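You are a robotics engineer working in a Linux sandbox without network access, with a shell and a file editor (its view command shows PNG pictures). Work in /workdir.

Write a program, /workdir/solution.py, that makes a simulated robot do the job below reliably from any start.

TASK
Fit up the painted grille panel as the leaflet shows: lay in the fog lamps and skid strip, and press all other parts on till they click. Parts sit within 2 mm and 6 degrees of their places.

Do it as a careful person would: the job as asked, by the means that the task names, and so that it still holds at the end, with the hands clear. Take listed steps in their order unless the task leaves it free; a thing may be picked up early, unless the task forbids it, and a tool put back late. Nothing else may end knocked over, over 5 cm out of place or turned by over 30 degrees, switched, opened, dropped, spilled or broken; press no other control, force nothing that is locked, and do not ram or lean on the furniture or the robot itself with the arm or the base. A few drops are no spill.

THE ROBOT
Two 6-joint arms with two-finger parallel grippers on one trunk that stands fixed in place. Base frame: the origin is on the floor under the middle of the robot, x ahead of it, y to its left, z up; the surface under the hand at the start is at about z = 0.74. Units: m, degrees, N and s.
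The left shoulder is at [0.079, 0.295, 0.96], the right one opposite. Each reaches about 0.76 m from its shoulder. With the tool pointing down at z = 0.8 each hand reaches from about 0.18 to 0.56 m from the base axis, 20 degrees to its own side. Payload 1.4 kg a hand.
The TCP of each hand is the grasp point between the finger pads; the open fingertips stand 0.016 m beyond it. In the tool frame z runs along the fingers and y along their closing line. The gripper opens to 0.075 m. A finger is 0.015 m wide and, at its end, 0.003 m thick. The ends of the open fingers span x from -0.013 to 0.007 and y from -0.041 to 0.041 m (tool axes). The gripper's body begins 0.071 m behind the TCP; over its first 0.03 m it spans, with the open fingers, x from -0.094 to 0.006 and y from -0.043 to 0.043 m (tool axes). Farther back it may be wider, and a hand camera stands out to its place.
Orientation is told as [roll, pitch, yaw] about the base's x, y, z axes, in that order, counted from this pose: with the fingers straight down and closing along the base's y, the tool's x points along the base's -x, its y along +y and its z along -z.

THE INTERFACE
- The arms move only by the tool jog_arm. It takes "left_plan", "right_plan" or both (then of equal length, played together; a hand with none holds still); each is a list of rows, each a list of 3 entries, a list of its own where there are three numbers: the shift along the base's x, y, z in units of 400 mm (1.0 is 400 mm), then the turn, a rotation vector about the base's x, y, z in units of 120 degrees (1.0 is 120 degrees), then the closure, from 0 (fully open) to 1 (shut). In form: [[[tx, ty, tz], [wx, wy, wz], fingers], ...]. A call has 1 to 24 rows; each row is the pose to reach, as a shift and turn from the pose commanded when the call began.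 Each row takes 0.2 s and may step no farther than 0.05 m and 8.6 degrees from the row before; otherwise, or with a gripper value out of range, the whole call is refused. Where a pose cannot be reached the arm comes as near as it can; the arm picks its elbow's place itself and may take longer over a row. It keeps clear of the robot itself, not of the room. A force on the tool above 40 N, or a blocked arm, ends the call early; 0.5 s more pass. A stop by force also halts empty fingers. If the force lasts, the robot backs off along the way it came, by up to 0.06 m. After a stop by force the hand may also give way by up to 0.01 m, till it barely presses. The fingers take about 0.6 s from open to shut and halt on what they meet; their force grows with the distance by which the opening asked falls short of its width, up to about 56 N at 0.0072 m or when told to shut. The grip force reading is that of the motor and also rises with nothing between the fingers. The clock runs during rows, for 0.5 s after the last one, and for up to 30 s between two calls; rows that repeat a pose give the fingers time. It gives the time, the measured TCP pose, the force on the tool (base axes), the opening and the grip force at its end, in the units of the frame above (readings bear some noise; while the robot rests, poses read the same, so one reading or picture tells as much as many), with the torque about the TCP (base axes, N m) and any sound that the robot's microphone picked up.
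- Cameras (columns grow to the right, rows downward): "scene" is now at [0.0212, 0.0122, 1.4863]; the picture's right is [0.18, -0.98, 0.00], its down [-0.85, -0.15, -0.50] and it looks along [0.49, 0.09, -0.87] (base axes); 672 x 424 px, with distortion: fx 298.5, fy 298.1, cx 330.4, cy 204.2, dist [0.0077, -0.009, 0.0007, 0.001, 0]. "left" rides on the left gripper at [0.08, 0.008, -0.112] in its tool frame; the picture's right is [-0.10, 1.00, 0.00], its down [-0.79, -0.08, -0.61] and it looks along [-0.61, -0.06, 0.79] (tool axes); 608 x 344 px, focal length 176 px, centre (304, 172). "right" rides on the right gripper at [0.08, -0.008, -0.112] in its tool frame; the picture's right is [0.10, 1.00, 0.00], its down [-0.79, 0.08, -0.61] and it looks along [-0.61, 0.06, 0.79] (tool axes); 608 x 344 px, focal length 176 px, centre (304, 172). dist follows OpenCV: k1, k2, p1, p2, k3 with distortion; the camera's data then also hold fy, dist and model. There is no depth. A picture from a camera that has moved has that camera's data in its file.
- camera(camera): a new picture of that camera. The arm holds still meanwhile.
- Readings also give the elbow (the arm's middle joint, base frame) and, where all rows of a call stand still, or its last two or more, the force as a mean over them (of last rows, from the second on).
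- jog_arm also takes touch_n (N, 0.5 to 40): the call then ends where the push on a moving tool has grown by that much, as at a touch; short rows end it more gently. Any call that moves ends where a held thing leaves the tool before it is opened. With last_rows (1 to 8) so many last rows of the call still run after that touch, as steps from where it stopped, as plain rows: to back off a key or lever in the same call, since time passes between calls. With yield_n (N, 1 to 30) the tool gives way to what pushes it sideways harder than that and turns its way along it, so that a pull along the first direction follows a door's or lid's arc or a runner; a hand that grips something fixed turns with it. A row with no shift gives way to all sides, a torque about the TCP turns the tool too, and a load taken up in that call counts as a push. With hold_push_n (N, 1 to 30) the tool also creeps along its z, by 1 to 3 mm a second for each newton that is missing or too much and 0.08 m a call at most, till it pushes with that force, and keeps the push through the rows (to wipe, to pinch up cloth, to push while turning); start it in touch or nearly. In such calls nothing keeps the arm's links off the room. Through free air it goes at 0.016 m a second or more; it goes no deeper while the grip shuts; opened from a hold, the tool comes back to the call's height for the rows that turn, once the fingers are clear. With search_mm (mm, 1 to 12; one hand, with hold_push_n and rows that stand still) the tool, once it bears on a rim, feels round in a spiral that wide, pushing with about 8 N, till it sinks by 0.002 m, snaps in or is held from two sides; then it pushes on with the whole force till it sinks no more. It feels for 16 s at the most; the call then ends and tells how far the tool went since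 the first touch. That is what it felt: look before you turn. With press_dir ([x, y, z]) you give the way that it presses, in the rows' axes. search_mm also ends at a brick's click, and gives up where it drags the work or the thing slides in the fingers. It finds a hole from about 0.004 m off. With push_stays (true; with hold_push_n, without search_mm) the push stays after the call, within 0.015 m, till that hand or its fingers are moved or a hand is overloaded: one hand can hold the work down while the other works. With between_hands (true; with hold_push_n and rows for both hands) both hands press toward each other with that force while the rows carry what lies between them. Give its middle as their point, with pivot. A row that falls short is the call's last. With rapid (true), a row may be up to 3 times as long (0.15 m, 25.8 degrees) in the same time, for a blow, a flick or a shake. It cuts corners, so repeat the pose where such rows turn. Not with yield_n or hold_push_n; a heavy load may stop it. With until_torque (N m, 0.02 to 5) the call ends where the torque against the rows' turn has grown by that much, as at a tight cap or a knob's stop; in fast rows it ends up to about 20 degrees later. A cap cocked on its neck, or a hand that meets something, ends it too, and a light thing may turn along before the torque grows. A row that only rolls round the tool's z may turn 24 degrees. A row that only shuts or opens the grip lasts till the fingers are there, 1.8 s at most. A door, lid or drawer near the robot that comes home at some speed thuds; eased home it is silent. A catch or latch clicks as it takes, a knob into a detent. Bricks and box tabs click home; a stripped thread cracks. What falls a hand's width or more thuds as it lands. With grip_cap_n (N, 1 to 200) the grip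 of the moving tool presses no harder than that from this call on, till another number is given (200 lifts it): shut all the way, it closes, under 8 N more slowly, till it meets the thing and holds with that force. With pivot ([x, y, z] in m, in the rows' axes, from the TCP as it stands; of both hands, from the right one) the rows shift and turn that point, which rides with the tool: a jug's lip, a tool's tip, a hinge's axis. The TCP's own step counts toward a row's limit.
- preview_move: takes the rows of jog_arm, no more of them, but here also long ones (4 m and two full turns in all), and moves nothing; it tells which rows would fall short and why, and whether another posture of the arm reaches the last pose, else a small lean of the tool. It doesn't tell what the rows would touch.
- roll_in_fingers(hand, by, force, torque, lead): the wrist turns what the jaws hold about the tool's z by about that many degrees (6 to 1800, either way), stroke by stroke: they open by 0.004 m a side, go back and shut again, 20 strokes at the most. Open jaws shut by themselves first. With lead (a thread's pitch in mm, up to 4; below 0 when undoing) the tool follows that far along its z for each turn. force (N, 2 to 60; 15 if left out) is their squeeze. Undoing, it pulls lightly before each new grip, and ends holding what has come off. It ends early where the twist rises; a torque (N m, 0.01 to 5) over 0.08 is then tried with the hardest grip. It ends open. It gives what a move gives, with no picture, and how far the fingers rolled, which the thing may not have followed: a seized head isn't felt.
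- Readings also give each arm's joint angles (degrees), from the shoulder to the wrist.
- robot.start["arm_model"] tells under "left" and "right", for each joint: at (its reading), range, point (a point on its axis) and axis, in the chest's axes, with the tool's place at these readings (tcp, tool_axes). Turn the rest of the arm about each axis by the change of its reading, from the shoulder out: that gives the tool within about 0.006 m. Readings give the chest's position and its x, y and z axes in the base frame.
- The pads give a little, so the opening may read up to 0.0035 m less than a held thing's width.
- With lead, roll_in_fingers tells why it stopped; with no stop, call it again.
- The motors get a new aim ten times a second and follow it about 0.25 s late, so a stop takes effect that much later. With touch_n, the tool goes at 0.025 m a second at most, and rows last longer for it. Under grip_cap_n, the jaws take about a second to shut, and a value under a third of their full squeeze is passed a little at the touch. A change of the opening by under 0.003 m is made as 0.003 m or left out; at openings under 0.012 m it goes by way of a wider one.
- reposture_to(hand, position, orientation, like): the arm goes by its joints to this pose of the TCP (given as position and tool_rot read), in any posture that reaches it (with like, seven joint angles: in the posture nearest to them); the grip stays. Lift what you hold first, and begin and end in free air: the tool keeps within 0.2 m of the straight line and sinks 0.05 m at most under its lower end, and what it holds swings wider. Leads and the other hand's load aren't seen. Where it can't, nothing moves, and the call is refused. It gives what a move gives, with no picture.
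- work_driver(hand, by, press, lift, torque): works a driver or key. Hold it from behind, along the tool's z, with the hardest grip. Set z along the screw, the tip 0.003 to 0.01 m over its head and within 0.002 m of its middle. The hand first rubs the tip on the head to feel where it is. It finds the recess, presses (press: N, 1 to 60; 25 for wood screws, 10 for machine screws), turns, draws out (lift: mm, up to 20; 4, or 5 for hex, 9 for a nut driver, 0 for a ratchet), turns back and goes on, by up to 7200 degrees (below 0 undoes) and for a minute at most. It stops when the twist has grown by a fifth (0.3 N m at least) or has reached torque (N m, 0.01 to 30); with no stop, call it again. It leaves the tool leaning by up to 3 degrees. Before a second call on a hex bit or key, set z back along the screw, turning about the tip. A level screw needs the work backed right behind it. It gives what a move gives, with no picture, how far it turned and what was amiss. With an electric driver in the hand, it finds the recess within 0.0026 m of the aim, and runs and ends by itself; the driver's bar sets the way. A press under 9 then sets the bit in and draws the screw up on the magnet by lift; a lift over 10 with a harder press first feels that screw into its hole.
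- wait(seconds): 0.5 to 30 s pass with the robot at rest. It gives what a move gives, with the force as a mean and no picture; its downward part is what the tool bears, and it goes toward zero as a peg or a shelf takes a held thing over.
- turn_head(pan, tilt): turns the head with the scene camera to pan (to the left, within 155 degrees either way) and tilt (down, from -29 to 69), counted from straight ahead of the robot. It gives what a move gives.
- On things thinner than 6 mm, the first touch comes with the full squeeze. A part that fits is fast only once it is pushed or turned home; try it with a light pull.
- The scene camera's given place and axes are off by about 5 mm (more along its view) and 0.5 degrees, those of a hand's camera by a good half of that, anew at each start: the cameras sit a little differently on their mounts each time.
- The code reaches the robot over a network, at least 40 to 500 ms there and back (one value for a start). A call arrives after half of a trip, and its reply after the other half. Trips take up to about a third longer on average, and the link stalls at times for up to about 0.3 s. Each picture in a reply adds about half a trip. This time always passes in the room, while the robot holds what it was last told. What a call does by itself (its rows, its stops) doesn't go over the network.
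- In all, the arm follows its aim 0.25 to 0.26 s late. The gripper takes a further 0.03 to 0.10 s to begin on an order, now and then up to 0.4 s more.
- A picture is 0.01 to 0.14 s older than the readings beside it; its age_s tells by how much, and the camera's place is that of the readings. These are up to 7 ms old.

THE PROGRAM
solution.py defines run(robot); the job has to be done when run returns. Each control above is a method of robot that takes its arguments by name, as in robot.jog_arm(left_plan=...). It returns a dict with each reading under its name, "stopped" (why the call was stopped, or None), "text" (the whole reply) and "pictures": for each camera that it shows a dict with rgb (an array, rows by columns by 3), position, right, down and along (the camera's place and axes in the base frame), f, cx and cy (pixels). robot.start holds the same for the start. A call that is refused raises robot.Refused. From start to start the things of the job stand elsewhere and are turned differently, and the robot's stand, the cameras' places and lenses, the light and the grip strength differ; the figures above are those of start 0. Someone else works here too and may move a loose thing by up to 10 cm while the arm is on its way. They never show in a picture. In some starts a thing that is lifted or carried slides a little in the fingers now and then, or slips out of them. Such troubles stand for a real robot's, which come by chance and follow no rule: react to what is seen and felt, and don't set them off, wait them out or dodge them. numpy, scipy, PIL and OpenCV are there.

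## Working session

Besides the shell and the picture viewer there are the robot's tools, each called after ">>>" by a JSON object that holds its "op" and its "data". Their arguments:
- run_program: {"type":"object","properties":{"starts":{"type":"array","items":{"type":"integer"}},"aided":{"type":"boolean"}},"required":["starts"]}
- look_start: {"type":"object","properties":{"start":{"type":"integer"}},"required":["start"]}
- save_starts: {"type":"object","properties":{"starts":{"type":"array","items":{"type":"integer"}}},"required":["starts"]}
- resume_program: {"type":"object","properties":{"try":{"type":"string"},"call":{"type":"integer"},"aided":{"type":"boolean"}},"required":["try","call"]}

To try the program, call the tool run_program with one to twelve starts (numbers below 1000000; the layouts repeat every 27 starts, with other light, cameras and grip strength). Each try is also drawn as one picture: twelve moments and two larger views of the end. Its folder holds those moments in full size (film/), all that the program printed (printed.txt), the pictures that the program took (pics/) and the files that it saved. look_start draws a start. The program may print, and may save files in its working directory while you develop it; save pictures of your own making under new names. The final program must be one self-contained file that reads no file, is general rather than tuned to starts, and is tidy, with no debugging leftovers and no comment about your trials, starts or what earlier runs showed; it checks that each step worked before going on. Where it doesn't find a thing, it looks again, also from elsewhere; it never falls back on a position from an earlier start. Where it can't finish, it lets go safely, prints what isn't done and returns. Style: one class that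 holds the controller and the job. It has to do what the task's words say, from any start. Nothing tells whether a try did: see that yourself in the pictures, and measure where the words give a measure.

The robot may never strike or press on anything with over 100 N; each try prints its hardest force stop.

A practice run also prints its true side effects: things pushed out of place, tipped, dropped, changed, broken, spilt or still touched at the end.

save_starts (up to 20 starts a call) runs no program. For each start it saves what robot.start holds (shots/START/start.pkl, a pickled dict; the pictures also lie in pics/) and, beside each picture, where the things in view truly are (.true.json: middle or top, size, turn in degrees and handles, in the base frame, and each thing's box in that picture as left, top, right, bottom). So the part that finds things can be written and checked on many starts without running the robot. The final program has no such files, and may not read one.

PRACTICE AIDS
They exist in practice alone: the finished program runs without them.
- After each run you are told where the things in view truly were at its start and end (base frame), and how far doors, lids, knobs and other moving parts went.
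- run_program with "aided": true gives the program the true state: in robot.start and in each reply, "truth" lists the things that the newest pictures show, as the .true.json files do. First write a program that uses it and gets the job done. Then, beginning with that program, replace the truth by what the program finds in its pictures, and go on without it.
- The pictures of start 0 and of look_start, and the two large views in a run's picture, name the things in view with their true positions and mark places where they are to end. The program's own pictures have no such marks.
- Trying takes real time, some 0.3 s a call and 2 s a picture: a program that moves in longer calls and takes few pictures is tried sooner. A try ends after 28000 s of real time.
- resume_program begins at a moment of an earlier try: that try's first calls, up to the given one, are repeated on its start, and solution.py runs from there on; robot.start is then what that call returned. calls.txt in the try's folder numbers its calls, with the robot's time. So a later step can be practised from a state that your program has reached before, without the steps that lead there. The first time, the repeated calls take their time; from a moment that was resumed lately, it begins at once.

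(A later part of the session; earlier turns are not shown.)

```bash
cd /workdir; wc -l src/*.py; cat src/f_job.py | head -520
```

```text
  179 src/a_core.py
  140 src/b_shapes.py
  181 src/c_vision.py
  269 src/d_plan.py
  210 src/e_finding.py
  615 src/f_job.py
    7 src/z_run.py
 1601 total


PARKED = {"left": shift(0.12, 0.56, 1.0) @ turn("z", 70 * DEG) @ FINGERS_DOWN,
          "right": shift(0.12, -0.56, 1.0) @ turn("z", -70 * DEG) @ FINGERS_DOWN}
HEAD_TURNS = [(0, 60), (-12, 55), (12, 64)]
EMPTY_GAP = 2 * MM
TIP_GIVE = 0.5 * MM
EASY_REACH = 0.685
GRIP_SIGMA = [0.6, 0.3, 0.55, 0.5, 0.7, 0.7]
DIP_SPREAD = np.array([0.28, 1.0, 0]) * MM  # the jaws centre a part, so it is mostly off across their closing line


class GrilleFitter:
    """The controller and the job. A step that fails raises RuntimeError and is tried again from a fresh look."""

    def __init__(self, robot):
        self.robot = robot
        self.arms = [SimpleNamespace(name=name, belief=new_belief(STATE_SIGMA), joints=np.zeros(6), play=0.0, moves=0,
                                     opening=WIDEST, held=None, parked=False) for name in SHOULDER]
        self.ground, self.table = np.zeros(MAP_SIZE, np.float32), np.zeros(MAP_SIZE, bool)
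        self.unseen, self.room = np.ones(MAP_SIZE), make_room([], self.ground, self.table, [])
        self.panel, self.head_error, self.attempt = None, None, ("head", shift())
        self.sightings, self.loose, self.fitted, self.blocks, self.failures, self.clicks = [], [], [], [], [], 0
        self.note(robot.start)
        for arm in self.arms:
            arm.belief.mean[GIVE], arm.command = GIVE_MEAN, arm.reading
            arm.mount = inverse(arm.reading) @ read_picture(robot.start["pictures"][arm.name]).pose

    # Moving

    def call(self, control, **arguments):
        """Uses one of the robot's controls, and counts the parts that are heard to click home or come off."""
        try:
            reply = getattr(self.robot, control)(**arguments)
        except self.robot.Refused as refusal:
            raise RuntimeError(f"{control} was refused ({refusal})") from None
        self.clicks += len(re.findall(r"\bsnap\b", reply["text"])) - len(re.findall(r"\bpop\b", reply["text"]))
        return reply

    def note(self, reply):
        for arm in self.arms:
            reading = shift(*reply[arm.name + "_position"])
            reading[:3, :3] = Rotation.from_euler("xyz", reply[arm.name + "_tool_rot"], degrees=True).as_matrix()
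            self.follow(arm, reading @ FINGERS_DOWN)
            arm.gap, arm.force = reply[arm.name + "_gripper_width"], np.array(reply[arm.name + "_wrist_force"])

    def follow(self, arm, reading):
        joints = backward(inverse(SHOULDER[arm.name]) @ reading)
        step = joints - arm.joints
        arm.reading, arm.joints, arm.play = reading, joints, np.clip(arm.play - step[0] / GIVE_MEAN[0], -1, 1)
        keep = np.exp(-norm(step) / 0.6 - min(10 * norm(step), 0.03))
        stretched = 1 + max(50 - joints[2] / DEG, 0) / 8
        loosen(arm.belief, LOCAL, LOCAL_SIGMA * stretched * np.sqrt(1 - keep**2), keep)

    def tool(self, arm, states=None):
        return true_tool(arm, arm.belief.mean if states is None else states, arm.joints)

    def command(self, arm, poses):
        rows = [[(step[:3] / 0.4).tolist(), (step[3:] / DEG / 120).tolist(), float(max(1 - arm.opening / WIDEST, 0))]
                for step in difference(np.array(poses), arm.command)]
        reply = self.call("jog_arm", **{arm.name + "_plan": rows})
        self.note(reply)
        arm.parked, arm.command = False, poses[-1]
        return reply

    def jog(self, arm, goals, speed):
        """Commands a list of poses; raises if the arm is stopped on the way."""
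        poses = [arm.command]
        for goal in goals:
            step = to_vector(inverse(poses[-1]) @ goal)
            count = int(max(5 * norm(step[:3]) / speed, norm(step[3:]) / (8 * DEG))) + 1
            poses += list(poses[-1] @ to_pose(np.outer(np.arange(1, count + 1) / count, step)))
        for first in range(1, len(poses), 24):
            reply = self.command(arm, poses[first:first + 24])
            if "robot's body" in reply["text"]:
                self.command(arm, [shift(0.025, 0, 0.02) @ arm.command] * 3)
            if reply["stopped"] or "out of reach" in reply["text"]:
                arm.command, arm.moves = arm.reading, 0
                raise RuntimeError(f"the {arm.name} arm was held up ({reply['stopped'] or 'out of reach'})")

    def steer(self, arm, waypoints, speed):
        """Goes through joint readings, leading each joint by its friction. Returns how far off the tool ends."""
        lead = np.clip(backward(inverse(SHOULDER[arm.name]) @ arm.command) - arm.joints, -FRICTION, FRICTION)
        waypoints, commands = np.clip(waypoints, JOINT_LOW, JOINT_HIGH), []
        for last, joints in zip([arm.joints, *waypoints], waypoints):
            sliding = FRICTION * np.sign(joints - last)
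            lead = sliding + (lead - sliding) * np.exp(-np.abs(joints - last) / (0.15 * DEG))
            commands.append(SHOULDER[arm.name] @ forward(joints + lead))
        self.jog(arm, commands + commands[-1:] * 2, speed)
        return difference(arm.reading, SHOULDER[arm.name] @ forward(waypoints[-1]))

    def go(self, arm, *tools, speed=0.06):
        """Takes the tool along straight lines through poses in the room. Returns how far off it ends."""
        route = [self.tool(arm)]
        for tool in tools:
            step = to_vector(inverse(route[-1]) @ tool)
            count = int(6 * norm(step[:3]) / speed) + 1
            route += list(route[-1] @ to_pose(np.outer(np.arange(1, count + 1) / count, step)))
        return self.steer(arm, joints_for(arm, np.array(route[1:])), 0.2)[:3]

    def settle(self, arm, tool, tolerance):
        """Goes to a pose more exactly than friction allows in one move."""
        lead = np.zeros(3)
        for _ in range(5):
            error = self.go(arm, shift(*lead) @ tool) + lead
            if norm(error) < tolerance:
                break
            lead -= 0.6 * np.clip(error, -4 * MM, 4 * MM)

    def set_jaws(self, arm, opening):
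        arm.opening = opening
        self.jog(arm, [arm.command] * 5, 0.2)

    def rise(self, arm, height):
        self.go(arm, shift(z=height) @ self.tool(arm))

    def touch_down(self, arm, tool):
        """Lowers the tool a little past a pose, and farther if need be, until something bears it."""
        for beyond in (6 * MM, 11 * MM, 17 * MM, 24 * MM):
            if self.go(arm, shift(z=-beyond) @ tool, speed=0.04)[2] > 3.2 * MM:
                return
        raise RuntimeError(f"the {arm.name} hand met nothing on its way down")

    def press(self, arm):
        """Bears straight down, harder each time, until there is a click. Then eases off the same way."""
        rest, clicks = arm.joints, self.clicks
        give = yielding(rest)[2]
        most = 0.21 / norm((forward(rest - give) - forward(rest))[:3, 3])
        for force in np.unique(np.minimum([12, 19, 24, 28, 31, 34], most)):
            aim = arm.joints - force * give
            self.jog(arm, [SHOULDER[arm.name] @ forward(aim)] * 3, 0.08)
            if self.clicks > clicks or norm(arm.force) > 30:
                break
        self.jog(arm, SHOULDER[arm.name] @ forward(np.linspace(aim, rest, 5)), 0.12)

    def travel(self, arm, tool):
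        for other in self.arms:
            if other is not arm:
                self.park(other)
        self.attempt = arm.name, tool
        self.cross(arm, joints_for(arm, tool))

    def park(self, arm):
        if not arm.parked:
            self.cross(arm, backward(inverse(SHOULDER[arm.name]) @ PARKED[arm.name]))
            arm.parked = True

    def cross(self, arm, goal):
        """Up, across and down to a posture, drawing the arm in or out if something tall stands in the way."""
        count = int(np.abs((goal - arm.joints) * [1.5, 1, 1, 1, 1, 1]).max() / (6 * DEG)) + 2
        direct = true_tool(arm, arm.belief.mean, np.linspace(arm.joints, goal, count))
        points = np.vstack([finger_points(arm.gap), finger_points(arm.opening), HAND_POINTS])
        if arm.held:
            points = np.vstack([points, apply(self.in_hand(arm), arm.held.kind.shape.points[::5])])
        inward = unit((SHOULDER[arm.name] - direct)[:, :2, 3]) * np.minimum(3 * np.sin(np.linspace(0, np.pi, count)), 1)[:, None]
        routes = []
        for pull in (0, -0.04, 0.04, -0.08, 0.08, -0.14, 0.14, 0.2) if count > 3 else (0,):
            route = shift(*(pull * inward).T) @ direct
            level = (route[:, 2, 3] - clearance(self.room.coarse, apply(route, points))).max() + 0.02
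            route[:, 2, 3] = np.maximum(route[:, 2, 3], min(level, 0.87))
            cramped = np.maximum(0.015 - platform_gap(apply(route, points)), 0).sum()
            blocked = (clearance(self.room.coarse, apply(route, points)) < 0).sum()
            routes.append((abs(pull) + 20 * cramped + blocked, route))
        joints = joints_for(arm, min(routes, key=lambda entry: entry[0])[1])
        descent = joints[-1] + np.outer([0, 0, 0.1, 0.5, 1], goal - joints[-1])
        error = self.steer(arm, np.vstack([joints[:1], joints, descent]), 0.12 if arm.held else 0.22)
        # The robot doesn't tell which pose it was last commanded; moves through free air show it.
        arm.moves += 1
        arm.command = nudged(arm.command, arm.command[:3, 3], error / min(arm.moves, 6))

    # Seeing

    def take_picture(self, camera):
        return read_picture(self.call("camera", camera=camera)["pictures"][camera])

    def hand_bodies(self, arm):
        return [(FINGERS[side], shift(y=side * arm.gap / 2)) for side in FINGERS] + [(PALM, shift())]

    def fixed_bodies(self):
        return [(PANEL, self.panel)] + bodies_of(self.fitted)

    def camera(self, arm, states):
        return self.tool(arm, states) @ arm.mount @ to_pose(states[..., MOUNT])

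    def in_view(self, arm, leaving_out):
        """The bodies that may hide something from a hand's camera, in its frame."""
        if arm.held:
            arm.held.pose = self.part_pose(arm)
        parts = without(self.fitted + self.loose + [arm.held], [None, *leaving_out])
        return moved(inverse(self.camera(arm, arm.belief.mean)), moved(self.tool(arm), self.hand_bodies(arm)) + bodies_of(parts))

    def look(self, arm):
        """Takes a picture with a hand's camera and learns from the panel in it where the hand truly is."""
        picture = self.take_picture(arm.name)
        self.follow(arm, picture.pose @ inverse(arm.mount))
        marks = [part for part in self.fitted if WOOD not in part.kind.shape.colours]
        for doubt, least_share, least_length in ((0, 0.5, 30), (0.25, 0.75, 80)):
            belief = deepcopy(arm.belief)
            for block in (OFFSETS, BASE):
                loosen(belief, block, doubt * STATE_SIGMA[block], 1)
            fit = trace(picture, belief, lambda states: inverse(self.camera(arm, states)),
                        [(PANEL, self.panel)] + bodies_of(marks), self.in_view(arm, marks))
            picture.placed = (fit.share > least_share and fit.length > least_length
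                              and fit.surprise < min(3 + fit.length / 60, 14 * fit.share - 4))
            if picture.placed:
                arm.belief = fit
                break
        picture.pose = self.camera(arm, arm.belief.mean)
        return picture

    def attend(self, arm, pose, about, sigma):
        """Starts a new estimate of the pose of a part: in the room or, if it is held, in the tool's frame."""
        arm.focus = pose, about
        loosen(arm.belief, PART, np.multiply(sigma, [MM, MM, MM, DEG, DEG, DEG]))

    def in_hand(self, arm, states=None):
        return nudged(*arm.focus, (arm.belief.mean if states is None else states)[..., PART])

    def part_pose(self, arm, states=None):
        return self.tool(arm, states) @ self.in_hand(arm, states) if arm.held else self.in_hand(arm, states)

    def sight(self, arm, part):
        """Learns from a new picture where the attended part is against the hand."""
        picture = self.look(arm)
        others = self.in_view(arm, [part]) + [(PANEL, inverse(picture.pose) @ self.panel)]
        fit = trace(picture, arm.belief, lambda states: inverse(self.camera(arm, states)) @ self.part_pose(arm, states),
                    [(part.kind.shape, shift())], others)
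        if fit.share > 0.4 and fit.surprise < 8 * fit.share:
            arm.belief = fit
        part.pose = self.part_pose(arm)

    def calibrate(self, arm):
        """Finds the hand's camera against its fingers, then the arm's errors from views of the panel."""
        side = np.sign(SHOULDER[arm.name][1, 3])
        centre = apply(self.panel, [-0.1 * side, -0.03, 0])
        centre[0] = min(centre[0], 0.45)
        bearing = heading(centre - SHOULDER[arm.name][:3, 3])
        self.travel(arm, shift(0.4, 0.42 * side, 0.86) @ turn("y", 10 * DEG) @ FINGERS_DOWN)
        for opening in (WIDEST, 0.025):
            self.set_jaws(arm, opening)
            fit = trace(self.take_picture(arm.name), arm.belief,
                        lambda states: inverse(arm.mount @ to_pose(states[..., MOUNT])), self.hand_bodies(arm), [])
            if fit.share > 0.5:
                arm.belief = fit
        placed = 0
        for yaw, pitch, height in ((0, -10, 0.11), (70, -10, 0.08), (30, -32, 0.08), (-40, -5, 0.08), (0, 0, 0.13)):
            self.travel(arm, shift(*centre) @ shift(z=height) @ turn("z", bearing + side * yaw * DEG)
                        @ turn("y", pitch * DEG) @ FINGERS_DOWN)
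            placed += self.look(arm).placed
            if placed == 4:
                break
        if placed < 2:
            raise RuntimeError(f"the {arm.name} hand's camera doesn't find the panel")

    def take_stock(self, leaving_out=None):
        """Decides which sighting is which part, and maps all that may be in the way."""
        self.loose = identify(self.sightings, [kind for kind in LEAFLET for _ in self.open_seats(kind)])
        parts = self.loose + [matches[0] for matches in others_than(self.sightings, self.loose) if matches[0].worth > 0.3]
        bodies = self.fixed_bodies() + self.blocks + bodies_of(without(parts, [leaving_out]))
        self.room = make_room(bodies, self.ground, self.table, self.failures)

    def notice(self, picture, hiding=()):
        """Brings the sightings up to date with a picture."""
        view = lay_out(picture, [*self.fixed_bodies(), (PLATFORM, shift()), *hiding])
        view.bulky = set_aside_bulky(view)
        view.present &= ~grown(self.ground > 0, 6 * MM)
        found = find_things(view, [kind for kind in LEAFLET if self.open_seats(kind)])
        self.sightings = merge_sightings(self.sightings, found, view)
        self.unseen *= np.where(view.scanned, np.where(grown(view.present, 0.015), 0.4, 0.04), 1)
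        self.take_stock()
        return view

    def survey(self):
        """Looks over the table from the head, with both arms out of the way."""
        for arm in self.arms:
            self.park(arm)
        pan, tilt = HEAD_TURNS[len(self.failures) % len(HEAD_TURNS)]
        self.call("turn_head", pan=pan, tilt=tilt)
        picture = self.take_picture("scene")
        if self.panel is None:
            self.panel, self.head_error = find_panel(picture)
        picture.pose, self.unseen[:], self.ground[:] = picture.pose @ self.head_error, 1, 0
        view = self.notice(picture)
        self.blocks = find_block(view) or self.blocks
        self.ground, self.table = np.float32((TABLE_Z + 0.25) * view.bulky), ~grown(~view.table, 0.02)
        self.take_stock()

    def view_spots(self, spots, weights, arms, doubted=()):
        """Takes a hand's camera over some spots. Doubted parts count only if they are seen anew."""
        self.sightings = others_than(self.sightings, doubted)
        self.take_stock()
        arm, tool = plan_view(arms, self.room, spots, weights)
        self.travel(arm, tool)
        return self.notice(self.look(arm), moved(self.tool(arm), self.hand_bodies(arm)))

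    def missing(self, kind):
        """Whether a kind is still to be found. A slat's length is only sure once all slats are told apart."""
        return any(self.open_seats(other) and not of_kind(self.loose, other) for other in (SLATS if kind in SLATS else [kind]))

    def look_for(self, kind):
        """Looks with the hands' cameras wherever the table has been seen least, until a part of a kind turns up."""
        spots = MAP_POINTS[::8, ::8]
        for _ in range(3 if of_kind(self.loose, kind) else 10):
            likely = (grown(self.table, 0.07) & (self.room.coarse < TABLE_Z + MM))[::8, ::8] & within_reach(spots) & (spots[..., 0] > 0.16)
            self.view_spots(spots[likely], self.unseen[::8, ::8][likely], self.arms)
            if not self.missing(kind):
                return

    # Handling

    def choose(self, parts):
        """Plans the next carry for whichever of some like parts and whichever of their seats go together best."""
        options = []
        for part in parts:
            self.take_stock(part)
            options += [(plan_carry(self.arms, self.room, part, seat, stopover=False), seat) for seat in self.open_seats(part.kind)]
        plan, seat = min(options, key=lambda option: (option[0].cost, option[0].reach))
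        self.take_stock(plan.part)
        # Half-hidden slats may be mistaken for one another, so one of them is first laid out in the open.
        unsure = [kind for kind in SLATS if self.open_seats(kind) and not any(part.whole for part in of_kind(self.loose, kind))]
        return plan_carry(self.arms, self.room, plan.part, seat, plan.part.kind in unsure[1:] or None)

    def far_parts(self):
        return [part for part in self.loose if not within_reach(middle(part), EASY_REACH)]

    def single_out(self, kind, far=False):
        """Finds a part of a kind, makes sure of it from close by, and returns the plan for it."""
        surveyed = False
        for _ in range(7):
            if self.missing(kind) and not surveyed:
                self.survey()
                surveyed = True
            if self.missing(kind):
                self.look_for(kind)
            if not of_kind(self.loose, kind):
                break
            plan = self.choose(far and of_kind(self.far_parts(), kind) or of_kind(self.loose, kind))
            extent = np.array([max(kind.length, kind.width), kind.width, 0]) / 2 + 0.02
            spots = apply(shift(*middle(plan.part)[:2], TABLE_Z + 0.01) @ turn("z", heading(plan.part.pose[:, 0])),
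                          [extent * (x, y, 0) for x in (-1, -0.5, 0, 0.5, 1) for y in (-1, 0, 1)])
            view = self.view_spots(spots, np.ones(len(spots)), [plan.arm] if plan.cost < 200 else self.arms, [plan.part])
            seen = [part for part in of_kind(self.loose, kind)
                    if part.eye is view.eye and (part.whole or norm(middle(part) - middle(plan.part)) < 8 * MM)]
            if seen:
                plan = self.choose([min(seen, key=lambda part: norm(middle(part) - middle(plan.part)))])
                if np.isinf(plan.cost):
                    raise RuntimeError(f"the {kind.name} is out of reach")
                return plan
            self.failures.append(self.attempt)
        raise RuntimeError(f"no {kind.name} is in sight")

    def astride(self, plan):
        """The pose in which the open fingers stand round a part. If they slant, the lower one gets more room."""
        grasp = plan.part.pose @ plan.approach
        return grasp @ shift(y=-0.01 * grasp[2, 1])

    def hover(self, plan, height):
        """The pose over a part from which the fingers come down round it."""
        grasp = self.astride(plan)
        return shift(z=height - clearance(self.room.coarse, apply(grasp, fingertips(plan.width + 6 * MM)))) @ grasp

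    def feel_table(self, arm, floor):
        """Touches the table with the fingertips to learn their height. Returns whether they got down to it."""
        self.touch_down(arm, floor)
        tips = fingertips(arm.gap)
        tip = tips[apply(self.tool(arm), tips)[:, 2].argmin()]
        fit = adjust(arm.belief, lambda states: apply(self.tool(arm, states), tip)[:, 2:] + TIP_GIVE - TABLE_Z, 0.4 * MM)
        roomy = clearance(self.room.fine, apply(floor, finger_points(arm.gap + 8 * MM) * [1.3, 1, 1])) > 0
        reached = fit.surprise < 3.5 or roomy and lowest(self.tool(arm), tips) < TABLE_Z + 7 * MM
        if reached:
            arm.belief = fit
        return reached

    def straddle(self, plan):
        """Lowers the open fingers round a part and, where the hand has room for it, feels the table with them."""
        arm, part, drift = plan.arm, plan.part, np.zeros(2)
        for _ in range(3):
            self.sight(arm, part)
            grasp = self.astride(plan)
            floor = shift(*-drift, TABLE_Z - lowest(grasp, fingertips(arm.gap))) @ grasp
            self.settle(arm, shift(*-drift) @ self.hover(plan, 0.004), (arm.gap - plan.width) / 5)
            if clearance(self.room.coarse, apply(floor, HAND_POINTS)) < 4 * MM:
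                self.settle(arm, shift(z=max(floor[2, 3] - grasp[2, 3], 0)) @ grasp, 1.3 * MM)
            elif self.feel_table(arm, floor):
                self.sight(arm, part)
            if difference(self.tool(arm), part.pose @ plan.approach)[2] < 2.5 * MM:
                return
            drift += 0.5 * difference(self.tool(arm), grasp)[:2]
            self.go(arm, self.hover(plan, 0.01))
        raise RuntimeError(f"the fingers don't get round the {part.kind.name}")

    def pick(self, plan):
        arm, part, kind = plan.arm, plan.part, plan.part.kind
        low = shift(z=-0.01) @ part.pose @ plan.approach
        spares = [spare for spare in (9 * MM, 12 * MM, 16 * MM)
                  if clearance(self.room.fine, apply(low, finger_points(plan.width + spare + 4 * MM))) > 0]
        self.set_jaws(arm, plan.width + max(spares, default=6 * MM))
        self.take_stock()
        self.travel(arm, self.hover(plan, 0.011))
        yaw_doubt = 8 if part.tilt else 0.3 / kind.length if kind.length else 0
        self.attend(arm, part.pose, middle(part), [3.5, 3.5, 0, 0, 0, yaw_doubt])
        self.straddle(plan)
        self.settle(arm, part.pose @ plan.approach, 1.3 * MM)
        self.set_jaws(arm, 0)
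        if arm.gap < EMPTY_GAP or abs(arm.gap + MM - plan.width) > (1.8 * MM if plan.seat is not None else 0.025):
            raise RuntimeError(f"the fingers missed the {kind.name}")
        slip = to_vector(shift(*-PAD) @ inverse(self.tool(arm)) @ part.pose @ plan.approach @ shift(*PAD))
        arm.held, self.sightings = part, others_than(self.sightings, [part])
        self.take_stock()
        self.attend(arm, nudged(inverse(plan.grip), PAD, slip * [1, 0, 1, 0, 1, 0]), PAD, GRIP_SIGMA)
        if plan.seat is not None:
            self.sight(arm, part)
        arm.taken_from = self.part_pose(arm)
        self.rise(arm, 0.015)

    def check_grip(self, arm):
        """Makes sure that the part is still held, and looks where the hand is."""
        if arm.gap < EMPTY_GAP:
            raise RuntimeError(f"the {arm.held.kind.name} slipped out of the fingers")
        self.look(arm)

    def holding_at(self, arm, pose, height=0.0):
        return shift(z=height) @ pose @ inverse(self.in_hand(arm))

    def let_go(self, arm):
        arm.held = None
        self.set_jaws(arm, arm.gap + 0.009)
        self.rise(arm, 0.035)

    def put_down(self, arm, pose):
        part = arm.held
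        self.travel(arm, self.holding_at(arm, pose, 0.02))
        self.check_grip(arm)
        self.touch_down(arm, self.holding_at(arm, pose))
        self.rise(arm, 0.5 * MM)
        part.pose = shift(*difference(self.part_pose(arm), pose)[:2]) @ pose
        self.let_go(arm)
        self.sightings.append([part])
        self.take_stock()

    def dip(self, arm, pose):
        """Lowers the held part toward a pose until it bears lightly on whatever is there. Returns how far off it is."""
        kind = arm.held.kind
        heights = kind.stub + np.array([4, 3, -18 if kind in SLATS else -13]) * MM
        lift = max(heights[0] - difference(self.part_pose(arm), pose)[2], 0)
        self.go(arm, shift(z=lift) @ self.tool(arm), *[self.holding_at(arm, pose, height) for height in heights], speed=0.035)
        self.check_grip(arm)
        return difference(self.part_pose(arm), pose)

    def slide_in(self, arm, pose):
        """Slides the held strip to and fro, low end first. Returns whether the ends of its recess stop it."""
        places = [to_vector(inverse(pose) @ self.part_pose(arm))]
        for along in np.copysign(1, places[0][4]) * np.array([0.02, -0.024, 0.02]):
            self.go(arm, *[self.holding_at(arm, pose @ shift(x), -6 * MM) for x in (0, along)])
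            self.check_grip(arm)
            places.append(to_vector(inverse(pose) @ self.part_pose(arm)))
            if len(places) > 2 and abs(places[-1][0] - places[-2][0]) < 3.5 * MM:
                return True
        return False

    def insert(self, plan):
        """Dips the held part at its seat, and at points round it, until it sinks in."""
        arm, kind, clicks = plan.arm, plan.part.kind, self.clicks
        self.travel(arm, self.holding_at(arm, plan.end, kind.stub + 0.016))
        self.check_grip(arm)
        self.go(arm, self.holding_at(arm, plan.end, kind.stub + 0.005))
        self.check_grip(arm)
        drift = 0.3 * difference(self.part_pose(arm), plan.end) * [1, 1, 0, 0, 0, 1]
        closing = turn("z", heading(self.tool(arm)[:, 1]))
        for dip in range(14):
            aim = shift(*apply(closing, DIP_SPREAD * dip**0.5 * turn("z", 2.4 * dip)[:3, 1])) @ plan.end
            error = self.dip(arm, nudged(aim, aim[:3, 3], -drift))
            drift += 0.35 * error * [1, 1, 0, 0, 0, 1] / max(norm(error[:2]) / (4 * MM), 1)
            if kind is SKID_STRIP:
                sunk = error[2] < kind.stub - 0.3 * MM and self.slide_in(arm, plan.end)
            else:
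                sunk = self.clicks > clicks or error[2] < kind.stub * (0.34 + 0.02 * dip if kind.length else 0.5)
            if sunk and norm(difference(self.part_pose(arm), plan.end)[:2]) < 6.5 * MM:
                height = difference(self.part_pose(arm), aim)[2]
                self.go(arm, self.holding_at(arm, self.part_pose(arm), -height - 2 * MM), speed=0.035)
                return
        raise RuntimeError(f"the {kind.name} doesn't go in")

    def click_due(self):
        return self.clicks < sum(part.kind.clicks for part in self.fitted)

    def lay_fingers_on(self, part):
        """Sets the fingertips of either hand on top of a part. Returns that arm."""
        opening = 0.047 if part.kind is LAMP_RING else 0.0
        self.take_stock()
        arm, tool = plan_press(self.arms, self.room, part, opening)
        self.set_jaws(arm, opening)
        self.travel(arm, shift(z=0.014) @ tool)
        self.look(arm)
        self.settle(arm, shift(z=0.009) @ tool, 2 * MM)
        self.touch_down(arm, tool)
        return arm

    def hemmed_in(self, plan):
        """Whether something beside a long part leaves the fingers no room."""
        fingers = apply(plan.part.pose @ plan.approach, finger_points(plan.width + 7 * MM))
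        return plan.part.kind.length > 0.1 and clearance(self.room.fine, fingers) < 0

    def drag_clear(self, part):
        way = plan_drag(self.room, part)
        part.pose = shift(*0.07 * way) @ part.pose
        arm = self.lay_fingers_on(part)
        self.go(arm, shift(*way[:2], -7 * MM) @ self.tool(arm), speed=0.03)
        self.rise(arm, 0.03)
        part.pose = shift(*way) @ part.pose

    def push_home(self, part):
        arm = self.lay_fingers_on(part)
        self.press(arm)
        self.rise(arm, 0.02)
        if self.click_due():
            self.report(f"the {part.kind.name} didn't click")

    def take_back(self, plan):
        """Grips the last part again in its seat, just as it was held when it went in."""
```

```bash
cd /workdir; cat src/f_job.py | tail -n +521
```

```text
        arm = plan.arm
        self.set_jaws(arm, plan.width + 0.011)
        self.travel(arm, shift(z=0.025) @ plan.left_at)
        self.look(arm)
        for height in (0.015, 0):
            self.settle(arm, shift(z=height) @ plan.left_at, 1.3 * MM)
        self.set_jaws(arm, 0)
        arm.held = self.fitted.pop()
        self.attend(arm, inverse(plan.grip), PAD, GRIP_SIGMA)
        self.take_stock()

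    # The job

    def open_seats(self, kind):
        taken = [part.pose for part in of_kind(self.fitted, kind)]
        return [seat for seat in self.panel @ kind.seats if not any(np.allclose(seat, pose) for pose in taken)]

    def fetch_far_parts(self):
        """Brings the farthest parts nearer while the bare panel still leaves the hands room to reach across it."""
        for kind in [part.kind for part in self.far_parts()]:
            plan = self.single_out(kind, far=True)
            if plan.seat is None:
                self.pick(plan)
                self.put_down(plan.arm, plan.end)

    def lay_in(self, kind):
        """Takes one part of a kind to a seat, putting it down for a better grip on the way if need be."""
        for _ in range(4):
            plan = self.single_out(kind)
            if self.hemmed_in(plan):
                self.drag_clear(plan.part)
                continue
            self.pick(plan)
            if plan.seat is not None:
                self.insert(plan)
                plan.part.pose, plan.left_at, plan.arm.held = plan.seat, self.tool(plan.arm), None
                self.fitted.append(plan.part)
                return plan
            self.put_down(plan.arm, plan.end)
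        raise RuntimeError(f"the {kind.name} can't be gripped as its seat needs")

    def free_hands(self):
        for arm in self.arms:
            if arm.held and arm.gap > EMPTY_GAP:
                self.rise(arm, 0.03)
                self.put_down(arm, arm.taken_from)
            elif not arm.parked:
                self.let_go(arm)
        self.take_stock()

    def report(self, trouble):
        """Tells of a mishap, and keeps the pose that led to it so that the next plan avoids it."""
        print(f"Trouble: {trouble}.")
        self.failures.append(self.attempt)

    def persist(self, step, *arguments):
        """Does a step, trying again in another way after each mishap."""
        for attempt in range(6):
            try:
                if attempt:
                    self.free_hands()
                return step(*arguments)
            except (RuntimeError, ValueError) as trouble:
                self.report(trouble)
        raise RuntimeError("too many mishaps")

    def fit(self, kind):
        """Lays a part in and presses it home. One that won't click is taken out and laid in anew."""
        for _ in range(3):
            plan = self.persist(self.lay_in, kind)
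            self.persist(self.free_hands)
            for _ in range(2):
                if self.click_due():
                    self.persist(self.push_home, plan.part)
            if not self.click_due():
                return
            self.persist(self.take_back, plan)
            self.persist(self.free_hands)
        raise RuntimeError(f"the {kind.name} doesn't click")

    def run(self):
        try:
            self.persist(self.survey)
            for arm in self.arms:
                self.persist(self.calibrate, arm)
            self.persist(self.fetch_far_parts)
            for kind in LEAFLET:
                for _ in kind.seats:
                    self.fit(kind)
        except RuntimeError:
            self.persist(self.free_hands)
            names = [kind.name for kind in LEAFLET for _ in kind.seats]
            print("Not done:", ", ".join(names[len(self.fitted) - self.click_due():]))
        for arm in self.arms:
            self.persist(self.park, arm)
```

```bash
cd /workdir; cat src/d_plan.py
```

```text
# Planning. The room is a map of heights; a plan is one carry, with one hand and one grip.

MAP_CELL, MAP_CORNER, MAP_SIZE = 1.5 * MM, np.array([0.0, -0.9]), (700, 1200)
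MAP_POINTS = np.dstack([*(np.indices(MAP_SIZE).T * MAP_CELL + MAP_CORNER).T, np.full(MAP_SIZE, TABLE_Z)])
PLATFORM = make_shape([], [(prism(oblong(344, 896), 800, 875), BLACK)])
PLATFORM_LOW, PLATFORM_HIGH = np.array([-1, -0.44, 0.8]), np.array([0.166, 0.44, 0.875])
FINGER_LENGTH = FINGER_SECTIONS[0][0] * MM
PAD = np.array([0.5, 0, 13]) * MM
PADS_DOWN = FINGERS_DOWN @ shift(*-PAD)
WIDEST = 0.075
STOPOVER_COST = 25


def finger_points(gap):
    """Points on the outside of both fingers, in the tool's frame."""
    sections = np.array(FINGER_SECTIONS)[::-1]
    levels = [16.9, 12, 5, -3, -11, -20, -32, -46, -66]
    back, front, inner, outer = (np.interp(levels, sections[:, 0], column) for column in sections.T[1:])
    around = [(front, inner), (front, outer), ((front + back) / 2, 0.8 * outer), (back, inner + 2.5)]
    half = min(gap, WIDEST) / 2 / MM
    return np.vstack([np.column_stack([x, side * (y + half), levels]) for side in (1, -1) for x, y in around]) * MM


def fingertips(gap):
    return finger_points(gap)[::9]


def hand_points():
    """Points on the gripper's body, the wrist and the hand camera, in the tool's frame."""
    body = prism([(x, y) for x in np.linspace(-94, 6, 5) for y in np.linspace(-43, 43, 5)], -101, -71)
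    wrist = prism(circle(70, -44)[::3], -135, -175)
    camera = prism([(x, y) for x in (-13, 0, 13) for y in (-16, 0, 16)], -22, 0)
    return np.vstack([body, wrist, apply(shift(80, 0, -112) @ turn("y", -38 * DEG), camera)]) * MM


HAND_POINTS = hand_points()
SIGHT_LINE = np.linspace([0.08, 0, -0.112], PAD, 9)


def platform_gap(points):
    return np.maximum(points - PLATFORM_HIGH, PLATFORM_LOW - points).max(-1).min(-1)


def map_cells(points):
    cells = np.clip((points[..., :2] - MAP_CORNER) / MAP_CELL + 0.5, 0, np.subtract(MAP_SIZE, 1)).astype(np.int32)
    return cells[..., 0], cells[..., 1]


def grown(mask, radius):
    return cv2.distanceTransform(np.uint8(~mask), cv2.DIST_L2, 3) * MAP_CELL <= radius


def make_room(bodies, ground, table, failures):
    """The heights of some bodies (fine), the same with the table and a margin (coarse), and the poses that failed."""
    heights = ground.copy()
    solids = [apply(pose, solid) for shape, pose in bodies for solid in shape.solids]
    for solid in sorted(solids, key=lambda corners: corners[:, 2].max()):
        cv2.fillConvexPoly(heights, cv2.convexHull(np.column_stack(map_cells(solid)[::-1])), solid[:, 2].max())
    return SimpleNamespace(fine=heights, coarse=np.maximum(cv2.dilate(heights, np.ones((17, 17), np.uint8)), TABLE_Z),
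                           table=table, failures=failures, random=np.random.default_rng(len(failures)))


def clearance(heights, points):
    return (points[..., 2] - heights[map_cells(points)]).min(-1)


def lowest(pose, points):
    return apply(pose, points)[..., 2].min(-1)


def heading(vectors):
    return np.arctan2(vectors[..., 1], vectors[..., 0])


def within_reach(points, reach=0.75):
    return np.min([norm(points[..., :2] - shoulder[:2, 3]) for shoulder in SHOULDER.values()], 0) < reach


def lying(kind, x, y, yaw, tilt):
    """Pose of a part on the table, with its middle over x and y."""
    rest = turn("x", tilt) @ shift(z=-kind.height / 2)
    return shift(x, y, TABLE_Z - lowest(rest, kind.shape.corners)) @ turn("z", yaw) @ rest


def pose_costs(arm, room, tools, widths):
    """How awkward it is to bring the tool down into each of these poses; infinite where it cannot be done."""
    costs, widths = np.full(len(tools), np.inf), np.broadcast_to(widths, len(tools))
    chosen = np.flatnonzero(tools[:, 2, 2] < -0.45)
    for rise in (0.04, -0.012, 0):
        joints = joints_for(arm, shift(z=rise) @ tools[chosen])
        slack = np.minimum(joints - JOINT_LOW, JOINT_HIGH - joints) / DEG
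        chosen, joints, slack = (values[slack.min(1) > 3] for values in (chosen, joints, slack))
    tools, read = tools[chosen], SHOULDER[arm.name] @ forward(joints)
    lean = np.arccos(np.minimum(-tools[:, 2, 2], 1)) / DEG
    cost = (lean / 15) ** 2 + np.maximum(lean - 38, 0) + 120 * np.abs(tools[:, 2, 1])
    cost += (np.maximum(60 - joints[:, 2] / DEG, 0) / 7) ** 2 + 0.5 * np.maximum(10 - slack.min(1), 0)
    headroom = clearance(room.coarse, apply(tools, HAND_POINTS)) / MM
    cost += np.where(headroom < 4, np.inf, np.maximum(15 - headroom, 0))
    for width in np.unique(widths[chosen]):
        same = widths[chosen] == width
        points = np.vstack([finger_points(width + 12 * MM), HAND_POINTS, SIGHT_LINE])
        gap = np.minimum(platform_gap(apply(tools[same], points)) + 3 * MM, platform_gap(apply(read[same], points))) / MM
        cost[same] += np.where(gap < 2, np.inf, 1.5 * np.maximum(30 - gap, 0))
        for spare, penalty in ((2, 60), (7, 30), (13, 10), (22, 3)):
            points = apply(tools[same], finger_points(width + spare * MM))
            cost[same] += penalty * (clearance(room.fine, points) < 0.5 * MM)
        cost[same] += np.where(lowest(tools[same], fingertips(width)) < TABLE_Z + 0.5 * MM, np.inf, 0)
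    for name, failed in room.failures:
        alike = np.exp(-(norm((tools - failed)[:, :3, 0]) / 0.4) ** 2) * (norm((tools - failed)[:, :2, 3]) < 0.025)
        cost += 30 * (name == arm.name) * alike
    costs[chosen] = cost
    return costs


def best_pose(arms, costs, tools):
    """The hand and the pose of least cost, from a row of costs for each arm."""
    hand, index = np.unravel_index(np.argmin(costs), np.shape(costs))
    if np.isinf(costs[hand][index]):
        raise RuntimeError("neither hand can get there")
    return arms[hand], tools[index]


def plan_view(arms, room, spots, weights):
    """The hand and its pose whose camera shows the most of some spots on the table, from near and steeply above."""
    count, uniform = 1500, room.random.uniform
    tools = turn("z", uniform(-3, 3, count)) @ turn("y", uniform(-0.6, 0.3, count)) @ turn("x", uniform(-0.8, 0.8, count) ** 3)
    tools = tools @ FINGERS_DOWN
    rays = unit(np.column_stack([uniform(-0.7, 0.7, count), uniform(-0.8, -0.3, count), np.ones(count)]))
    ahead = (tools @ arms[0].mount @ shift(*rays.T * uniform(0.15, 0.3, count)))[:, :3, 3]
    tools = shift(*(room.random.choice(spots, count, p=weights / weights.sum()) - ahead).T) @ tools
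    tools = tools[clearance(np.maximum(room.coarse, PANEL_Z), apply(tools, finger_points(WIDEST))) > 0.02]
    costs = np.array([pose_costs(arm, room, tools, arm.gap) + 30 * arm.parked for arm in arms])
    for hand, index in np.argwhere(np.isfinite(costs)):
        camera = tools[index] @ arms[hand].mount
        across, down, depth = apply(inverse(camera), spots).T
        lines = camera[:3, 3] - spots
        between = spots[:, None] + lines[:, None] * np.linspace(0.15, 0.9, 12)[:, None] ** 2
        shown = (np.abs(across) < 1.4 * depth) & (down > -0.9 * depth) & (down < -0.2 * depth)
        shown &= (clearance(room.fine, between) > 0) & (platform_gap(between) > 0.01)
        worth = np.clip(3 * unit(lines)[:, 2] - 1.7, 0, 1) * np.sqrt(0.17 / np.maximum(depth, 0.17))
        costs[hand, index] -= 300 * np.average(shown * worth, weights=weights)
    return best_pose(arms, costs, tools)


def plan_press(arms, room, part, opening):
    """The hand and its pose whose fingertips bear best on a part in its seat."""
    kind = part.kind
    hands = (turn("z", np.arange(0, 360, 15) * DEG)[:, None] @ turn("y", np.arange(-48, 13, 3) * DEG)).reshape(-1, 4, 4)
    hands = hands @ FINGERS_DOWN
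    hands = hands @ shift(np.clip(hands[:, 2, 0] / 0.1, -1, 1) * 5 * MM, 0, -FINGER_LENGTH)
    tools = (part.pose @ shift(kind.spots, 0, kind.height)[:, None] @ hands).reshape(-1, 4, 4)
    costs = []
    for arm in arms:
        softness = np.square(yielding(joints_for(arm, tools))[:, 2]) @ STIFFNESS / MM
        costs.append(pose_costs(arm, room, shift(z=5 * MM) @ tools, opening) + 3 * arm.parked
                     + 8 * np.maximum(softness - 5, 0) + np.repeat(np.abs(kind.spots) / 0.018, len(hands)) ** 3)
    return best_pose(arms, costs, tools)


def plan_drag(room, part):
    """The shift that takes a long part into the open. It runs at a slant, so that the part doesn't roll over."""
    shifts = np.array([part.pose[:3, :3] @ (x, y, 0) for x in (-0.06, 0.06) for y in (-0.03, 0.03)])
    swept = apply(part.pose, part.kind.shape.points) + np.multiply.outer(np.linspace(0.2, 1.2, 6), shifts)[:, :, None]
    free = room.table & ~grown(room.fine > 0, 8 * MM)
    return shifts[free[map_cells(swept)].sum((0, 2)).argmax()]


def flat_grips(kind, tilt):
    """Tool poses in the part's frame, with the width between the jaws and a cost for each."""
    grips = []
    for across, width, cost in ((shift(), kind.width, 0), (turn("z", 90 * DEG), kind.length, 25 * (kind.length > 0.06)),
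                                (turn("x", 90 * DEG), kind.height, 15), (turn("x", -90 * DEG), kind.height, 15)):
        for from_end in (0.025, 0.055, 0.085) if kind in SLATS else (kind.length / 2,):
            along = min(from_end - kind.length / 2, 0)
            for pitch in np.arange(-180, 180, 4) * DEG if 0 < width < WIDEST else ():
                hand = across @ turn("y", pitch) @ PADS_DOWN
                level = kind.sunk + 2.5 * MM - lowest(hand, fingertips(0))
                if across[2, 2] < 0.5:
                    level = kind.height / 2
                elif tilt or abs(pitch) > 45 * DEG:
                    level = kind.sunk + min(5 * MM, 0.35 * (kind.height - kind.sunk))
                if tilt or hand[2, 2] < -0.45 and across[2, 2] > 0.5:
                    grips.append((shift(along, 0, level) @ hand, width, cost + (along / 0.03) ** 2))
    return [np.array(column) for column in zip(*grips)]


def skew_grips(arms, room, part):
    """Grips that take a part by its edges. They only serve to fetch it from where no flat grip reaches."""
    kind, uniform, count = part.kind, room.random.uniform, 50000
    bearings = room.random.choice([heading((part.pose - shoulder)[:, 3]) for shoulder in SHOULDER.values()], count)
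    hands = (turn("z", bearings + uniform(-1.2, 1.2, count) ** 3) @ turn("y", uniform(-1.05, 0.5, count))
             @ turn("z", uniform(-2.1, 2.1, count)) @ PADS_DOWN)
    facing, slant = heading(hands[..., 1]) - 90 * DEG, np.arcsin(np.abs(hands[:, 2, 1]))
    twist = ((facing - heading(part.pose[:, 0]) + 45 * DEG) % (90 * DEG) - 45 * DEG) * bool(kind.length or part.tilt)
    sides = turn("z", facing - twist)
    if kind.length > 0.1:
        hands, twist = turn("z", -twist) @ hands, 0
    x, y, z = apply(inverse(sides) @ part.pose, kind.shape.corners[ConvexHull(kind.shape.corners).vertices]).T
    walls = [y < y.min(0) + 1.6 * MM, y > y.max(0) - 1.6 * MM]
    foot, top = np.where(walls, z, 1).min(1).max(0), np.where(walls, z, 0).max(1).min(0)
    breadth = np.minimum(np.ptp(y, axis=0), 7 * MM if kind is LAMP_RING else 1)
    widths = (breadth / np.cos(slant) + np.ptp(x, axis=0) * np.abs(twist) / 2).round(3)
    # The upper pad has to get below the top edge while the lower fingertip stays above the table.
    highest = top - breadth / 2 * np.tan(slant)
    level = np.maximum(np.minimum(highest - 2 * MM, (foot + top) / 2),
                       TABLE_Z + 0.5 * MM - lowest(hands, fingertips(0)) + (widths / 2 + 3 * MM) * np.sin(slant))
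    level += np.maximum(highest + MM - level, 0) * uniform(0, 1, count) ** 2
    along = uniform(-0.3, 0.3, count) * kind.length * (kind.length > 0.1)
    tools = sides @ shift(np.average(x, 0, walls[0]) + along, y.min(0) + breadth / 2, level) @ inverse(sides) @ hands
    extra = 40 + (twist * max(kind.length, 0.03) / (5 * MM)) ** 2 + (along / 0.03) ** 2
    extra += np.where(widths > WIDEST - 8 * MM, np.inf, 4 * np.maximum((level - highest) / MM + 2.5, 0) ** 2)
    chosen = np.flatnonzero(extra < 400)
    costs = extra[chosen] + np.min([pose_costs(arm, room, tools[chosen], widths[chosen]) for arm in arms], 0)
    return [column[chosen[np.argsort(costs)[:10]]] for column in (inverse(part.pose) @ tools, widths, extra)]


def grip_costs(arms, room, grips, widths, poses, slant):
    """For each row of like poses of a part, each arm and each grip: the least cost, and the pose that has it.

    slant: how far the closing line of each grip may be from level, as a sine.
    """
    tools = poses[:, :, None] @ grips
    usable = np.abs(tools[..., 2, 1]) < slant
    costs = np.full((len(arms), *usable.shape), np.inf)
    costs[:, usable] = [pose_costs(arm, room, tools[usable], np.broadcast_to(widths, usable.shape)[usable]) for arm in arms]
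    costs = costs.swapaxes(0, 1)
    return costs.min(2), poses[np.arange(len(poses))[:, None, None], costs.argmin(2)]


def free_places(room, kind, tilt):
    """Some poses in which a part can be put down in between."""
    random = room.random
    poses = lying(kind, random.uniform(0.23, 0.62, 4000), random.normal(0, 0.28, 4000), random.uniform(0, 7, 4000), tilt)
    free = room.table & ~grown(room.fine > 0, 0.025)
    return poses[free[map_cells(apply(poses, kind.shape.points[::5]))].all(1)][:80]


def plan_carry(arms, room, part, seat, stopover=None):
    """The first carry of the easiest way to bring a part to a seat.

    stopover: whether the part is put down on the way; if this is left out, it is where that helps.
    """
    kind = part.kind
    leans = shift(z=-lowest(kind.leans, kind.shape.corners)) @ kind.leans
    lift = shift(z=(5 if part.tilt else 3) * MM)
    grips, widths, extra = flat_grips(kind, part.tilt)
    seating, seated = grip_costs(arms, room, grips, widths, lift @ seat @ (kind.turns[:, None] @ leans).reshape(1, -1, 4, 4), 1)
    costs, poses = grip_costs(arms, room, grips, widths, part.pose @ kind.turns[None], 0.05)
    totals, ends = costs + extra + seating, inverse(lift) @ seated
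    if stopover or stopover is None and totals.min() > min(STOPOVER_COST + (seating + extra).min() + costs.min(), 80):
        flat = len(grips)
        if (costs + extra).min() > 50:
            grips, widths, extra = map(np.concatenate, zip((grips, widths, extra), skew_grips(arms, room, part)))
        places = np.vstack([[part.pose], free_places(room, kind, part.tilt)])
        costs, poses = grip_costs(arms, room, grips, widths, places[:, None] @ kind.turns, 0.05 + (np.arange(len(grips)) >= flat))
        detour = STOPOVER_COST + 15 * (norm((places - seat)[:, :2, 3]) + norm((places - part.pose)[:, :2, 3]))
        # What it costs to end a carry at the seat (row 0) or at a place, with all that is still to do from there.
        onward, ends = np.full(costs.shape, np.inf), poses.copy()
        onward[:1, :, :flat], ends[:1, :, :flat] = seating, inverse(lift) @ seated
        for _ in range(2):
            onward[1:] = (costs + (detour + (costs + extra + onward.min(0)).min((1, 2)))[:, None, None])[1:]
        totals = costs[0] + extra + onward
        totals[0] += 500 if stopover else 0
    goal, hand, grip = np.unravel_index(totals.argmin(), totals.shape)
    return SimpleNamespace(cost=totals.min(), reach=costs[0].min(), arm=arms[hand], part=part, grip=grips[grip],
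                           width=widths[grip], approach=inverse(part.pose) @ poses[0, hand, grip] @ grips[grip],
                           end=ends[goal, hand, grip], seat=None if goal else seat)
```

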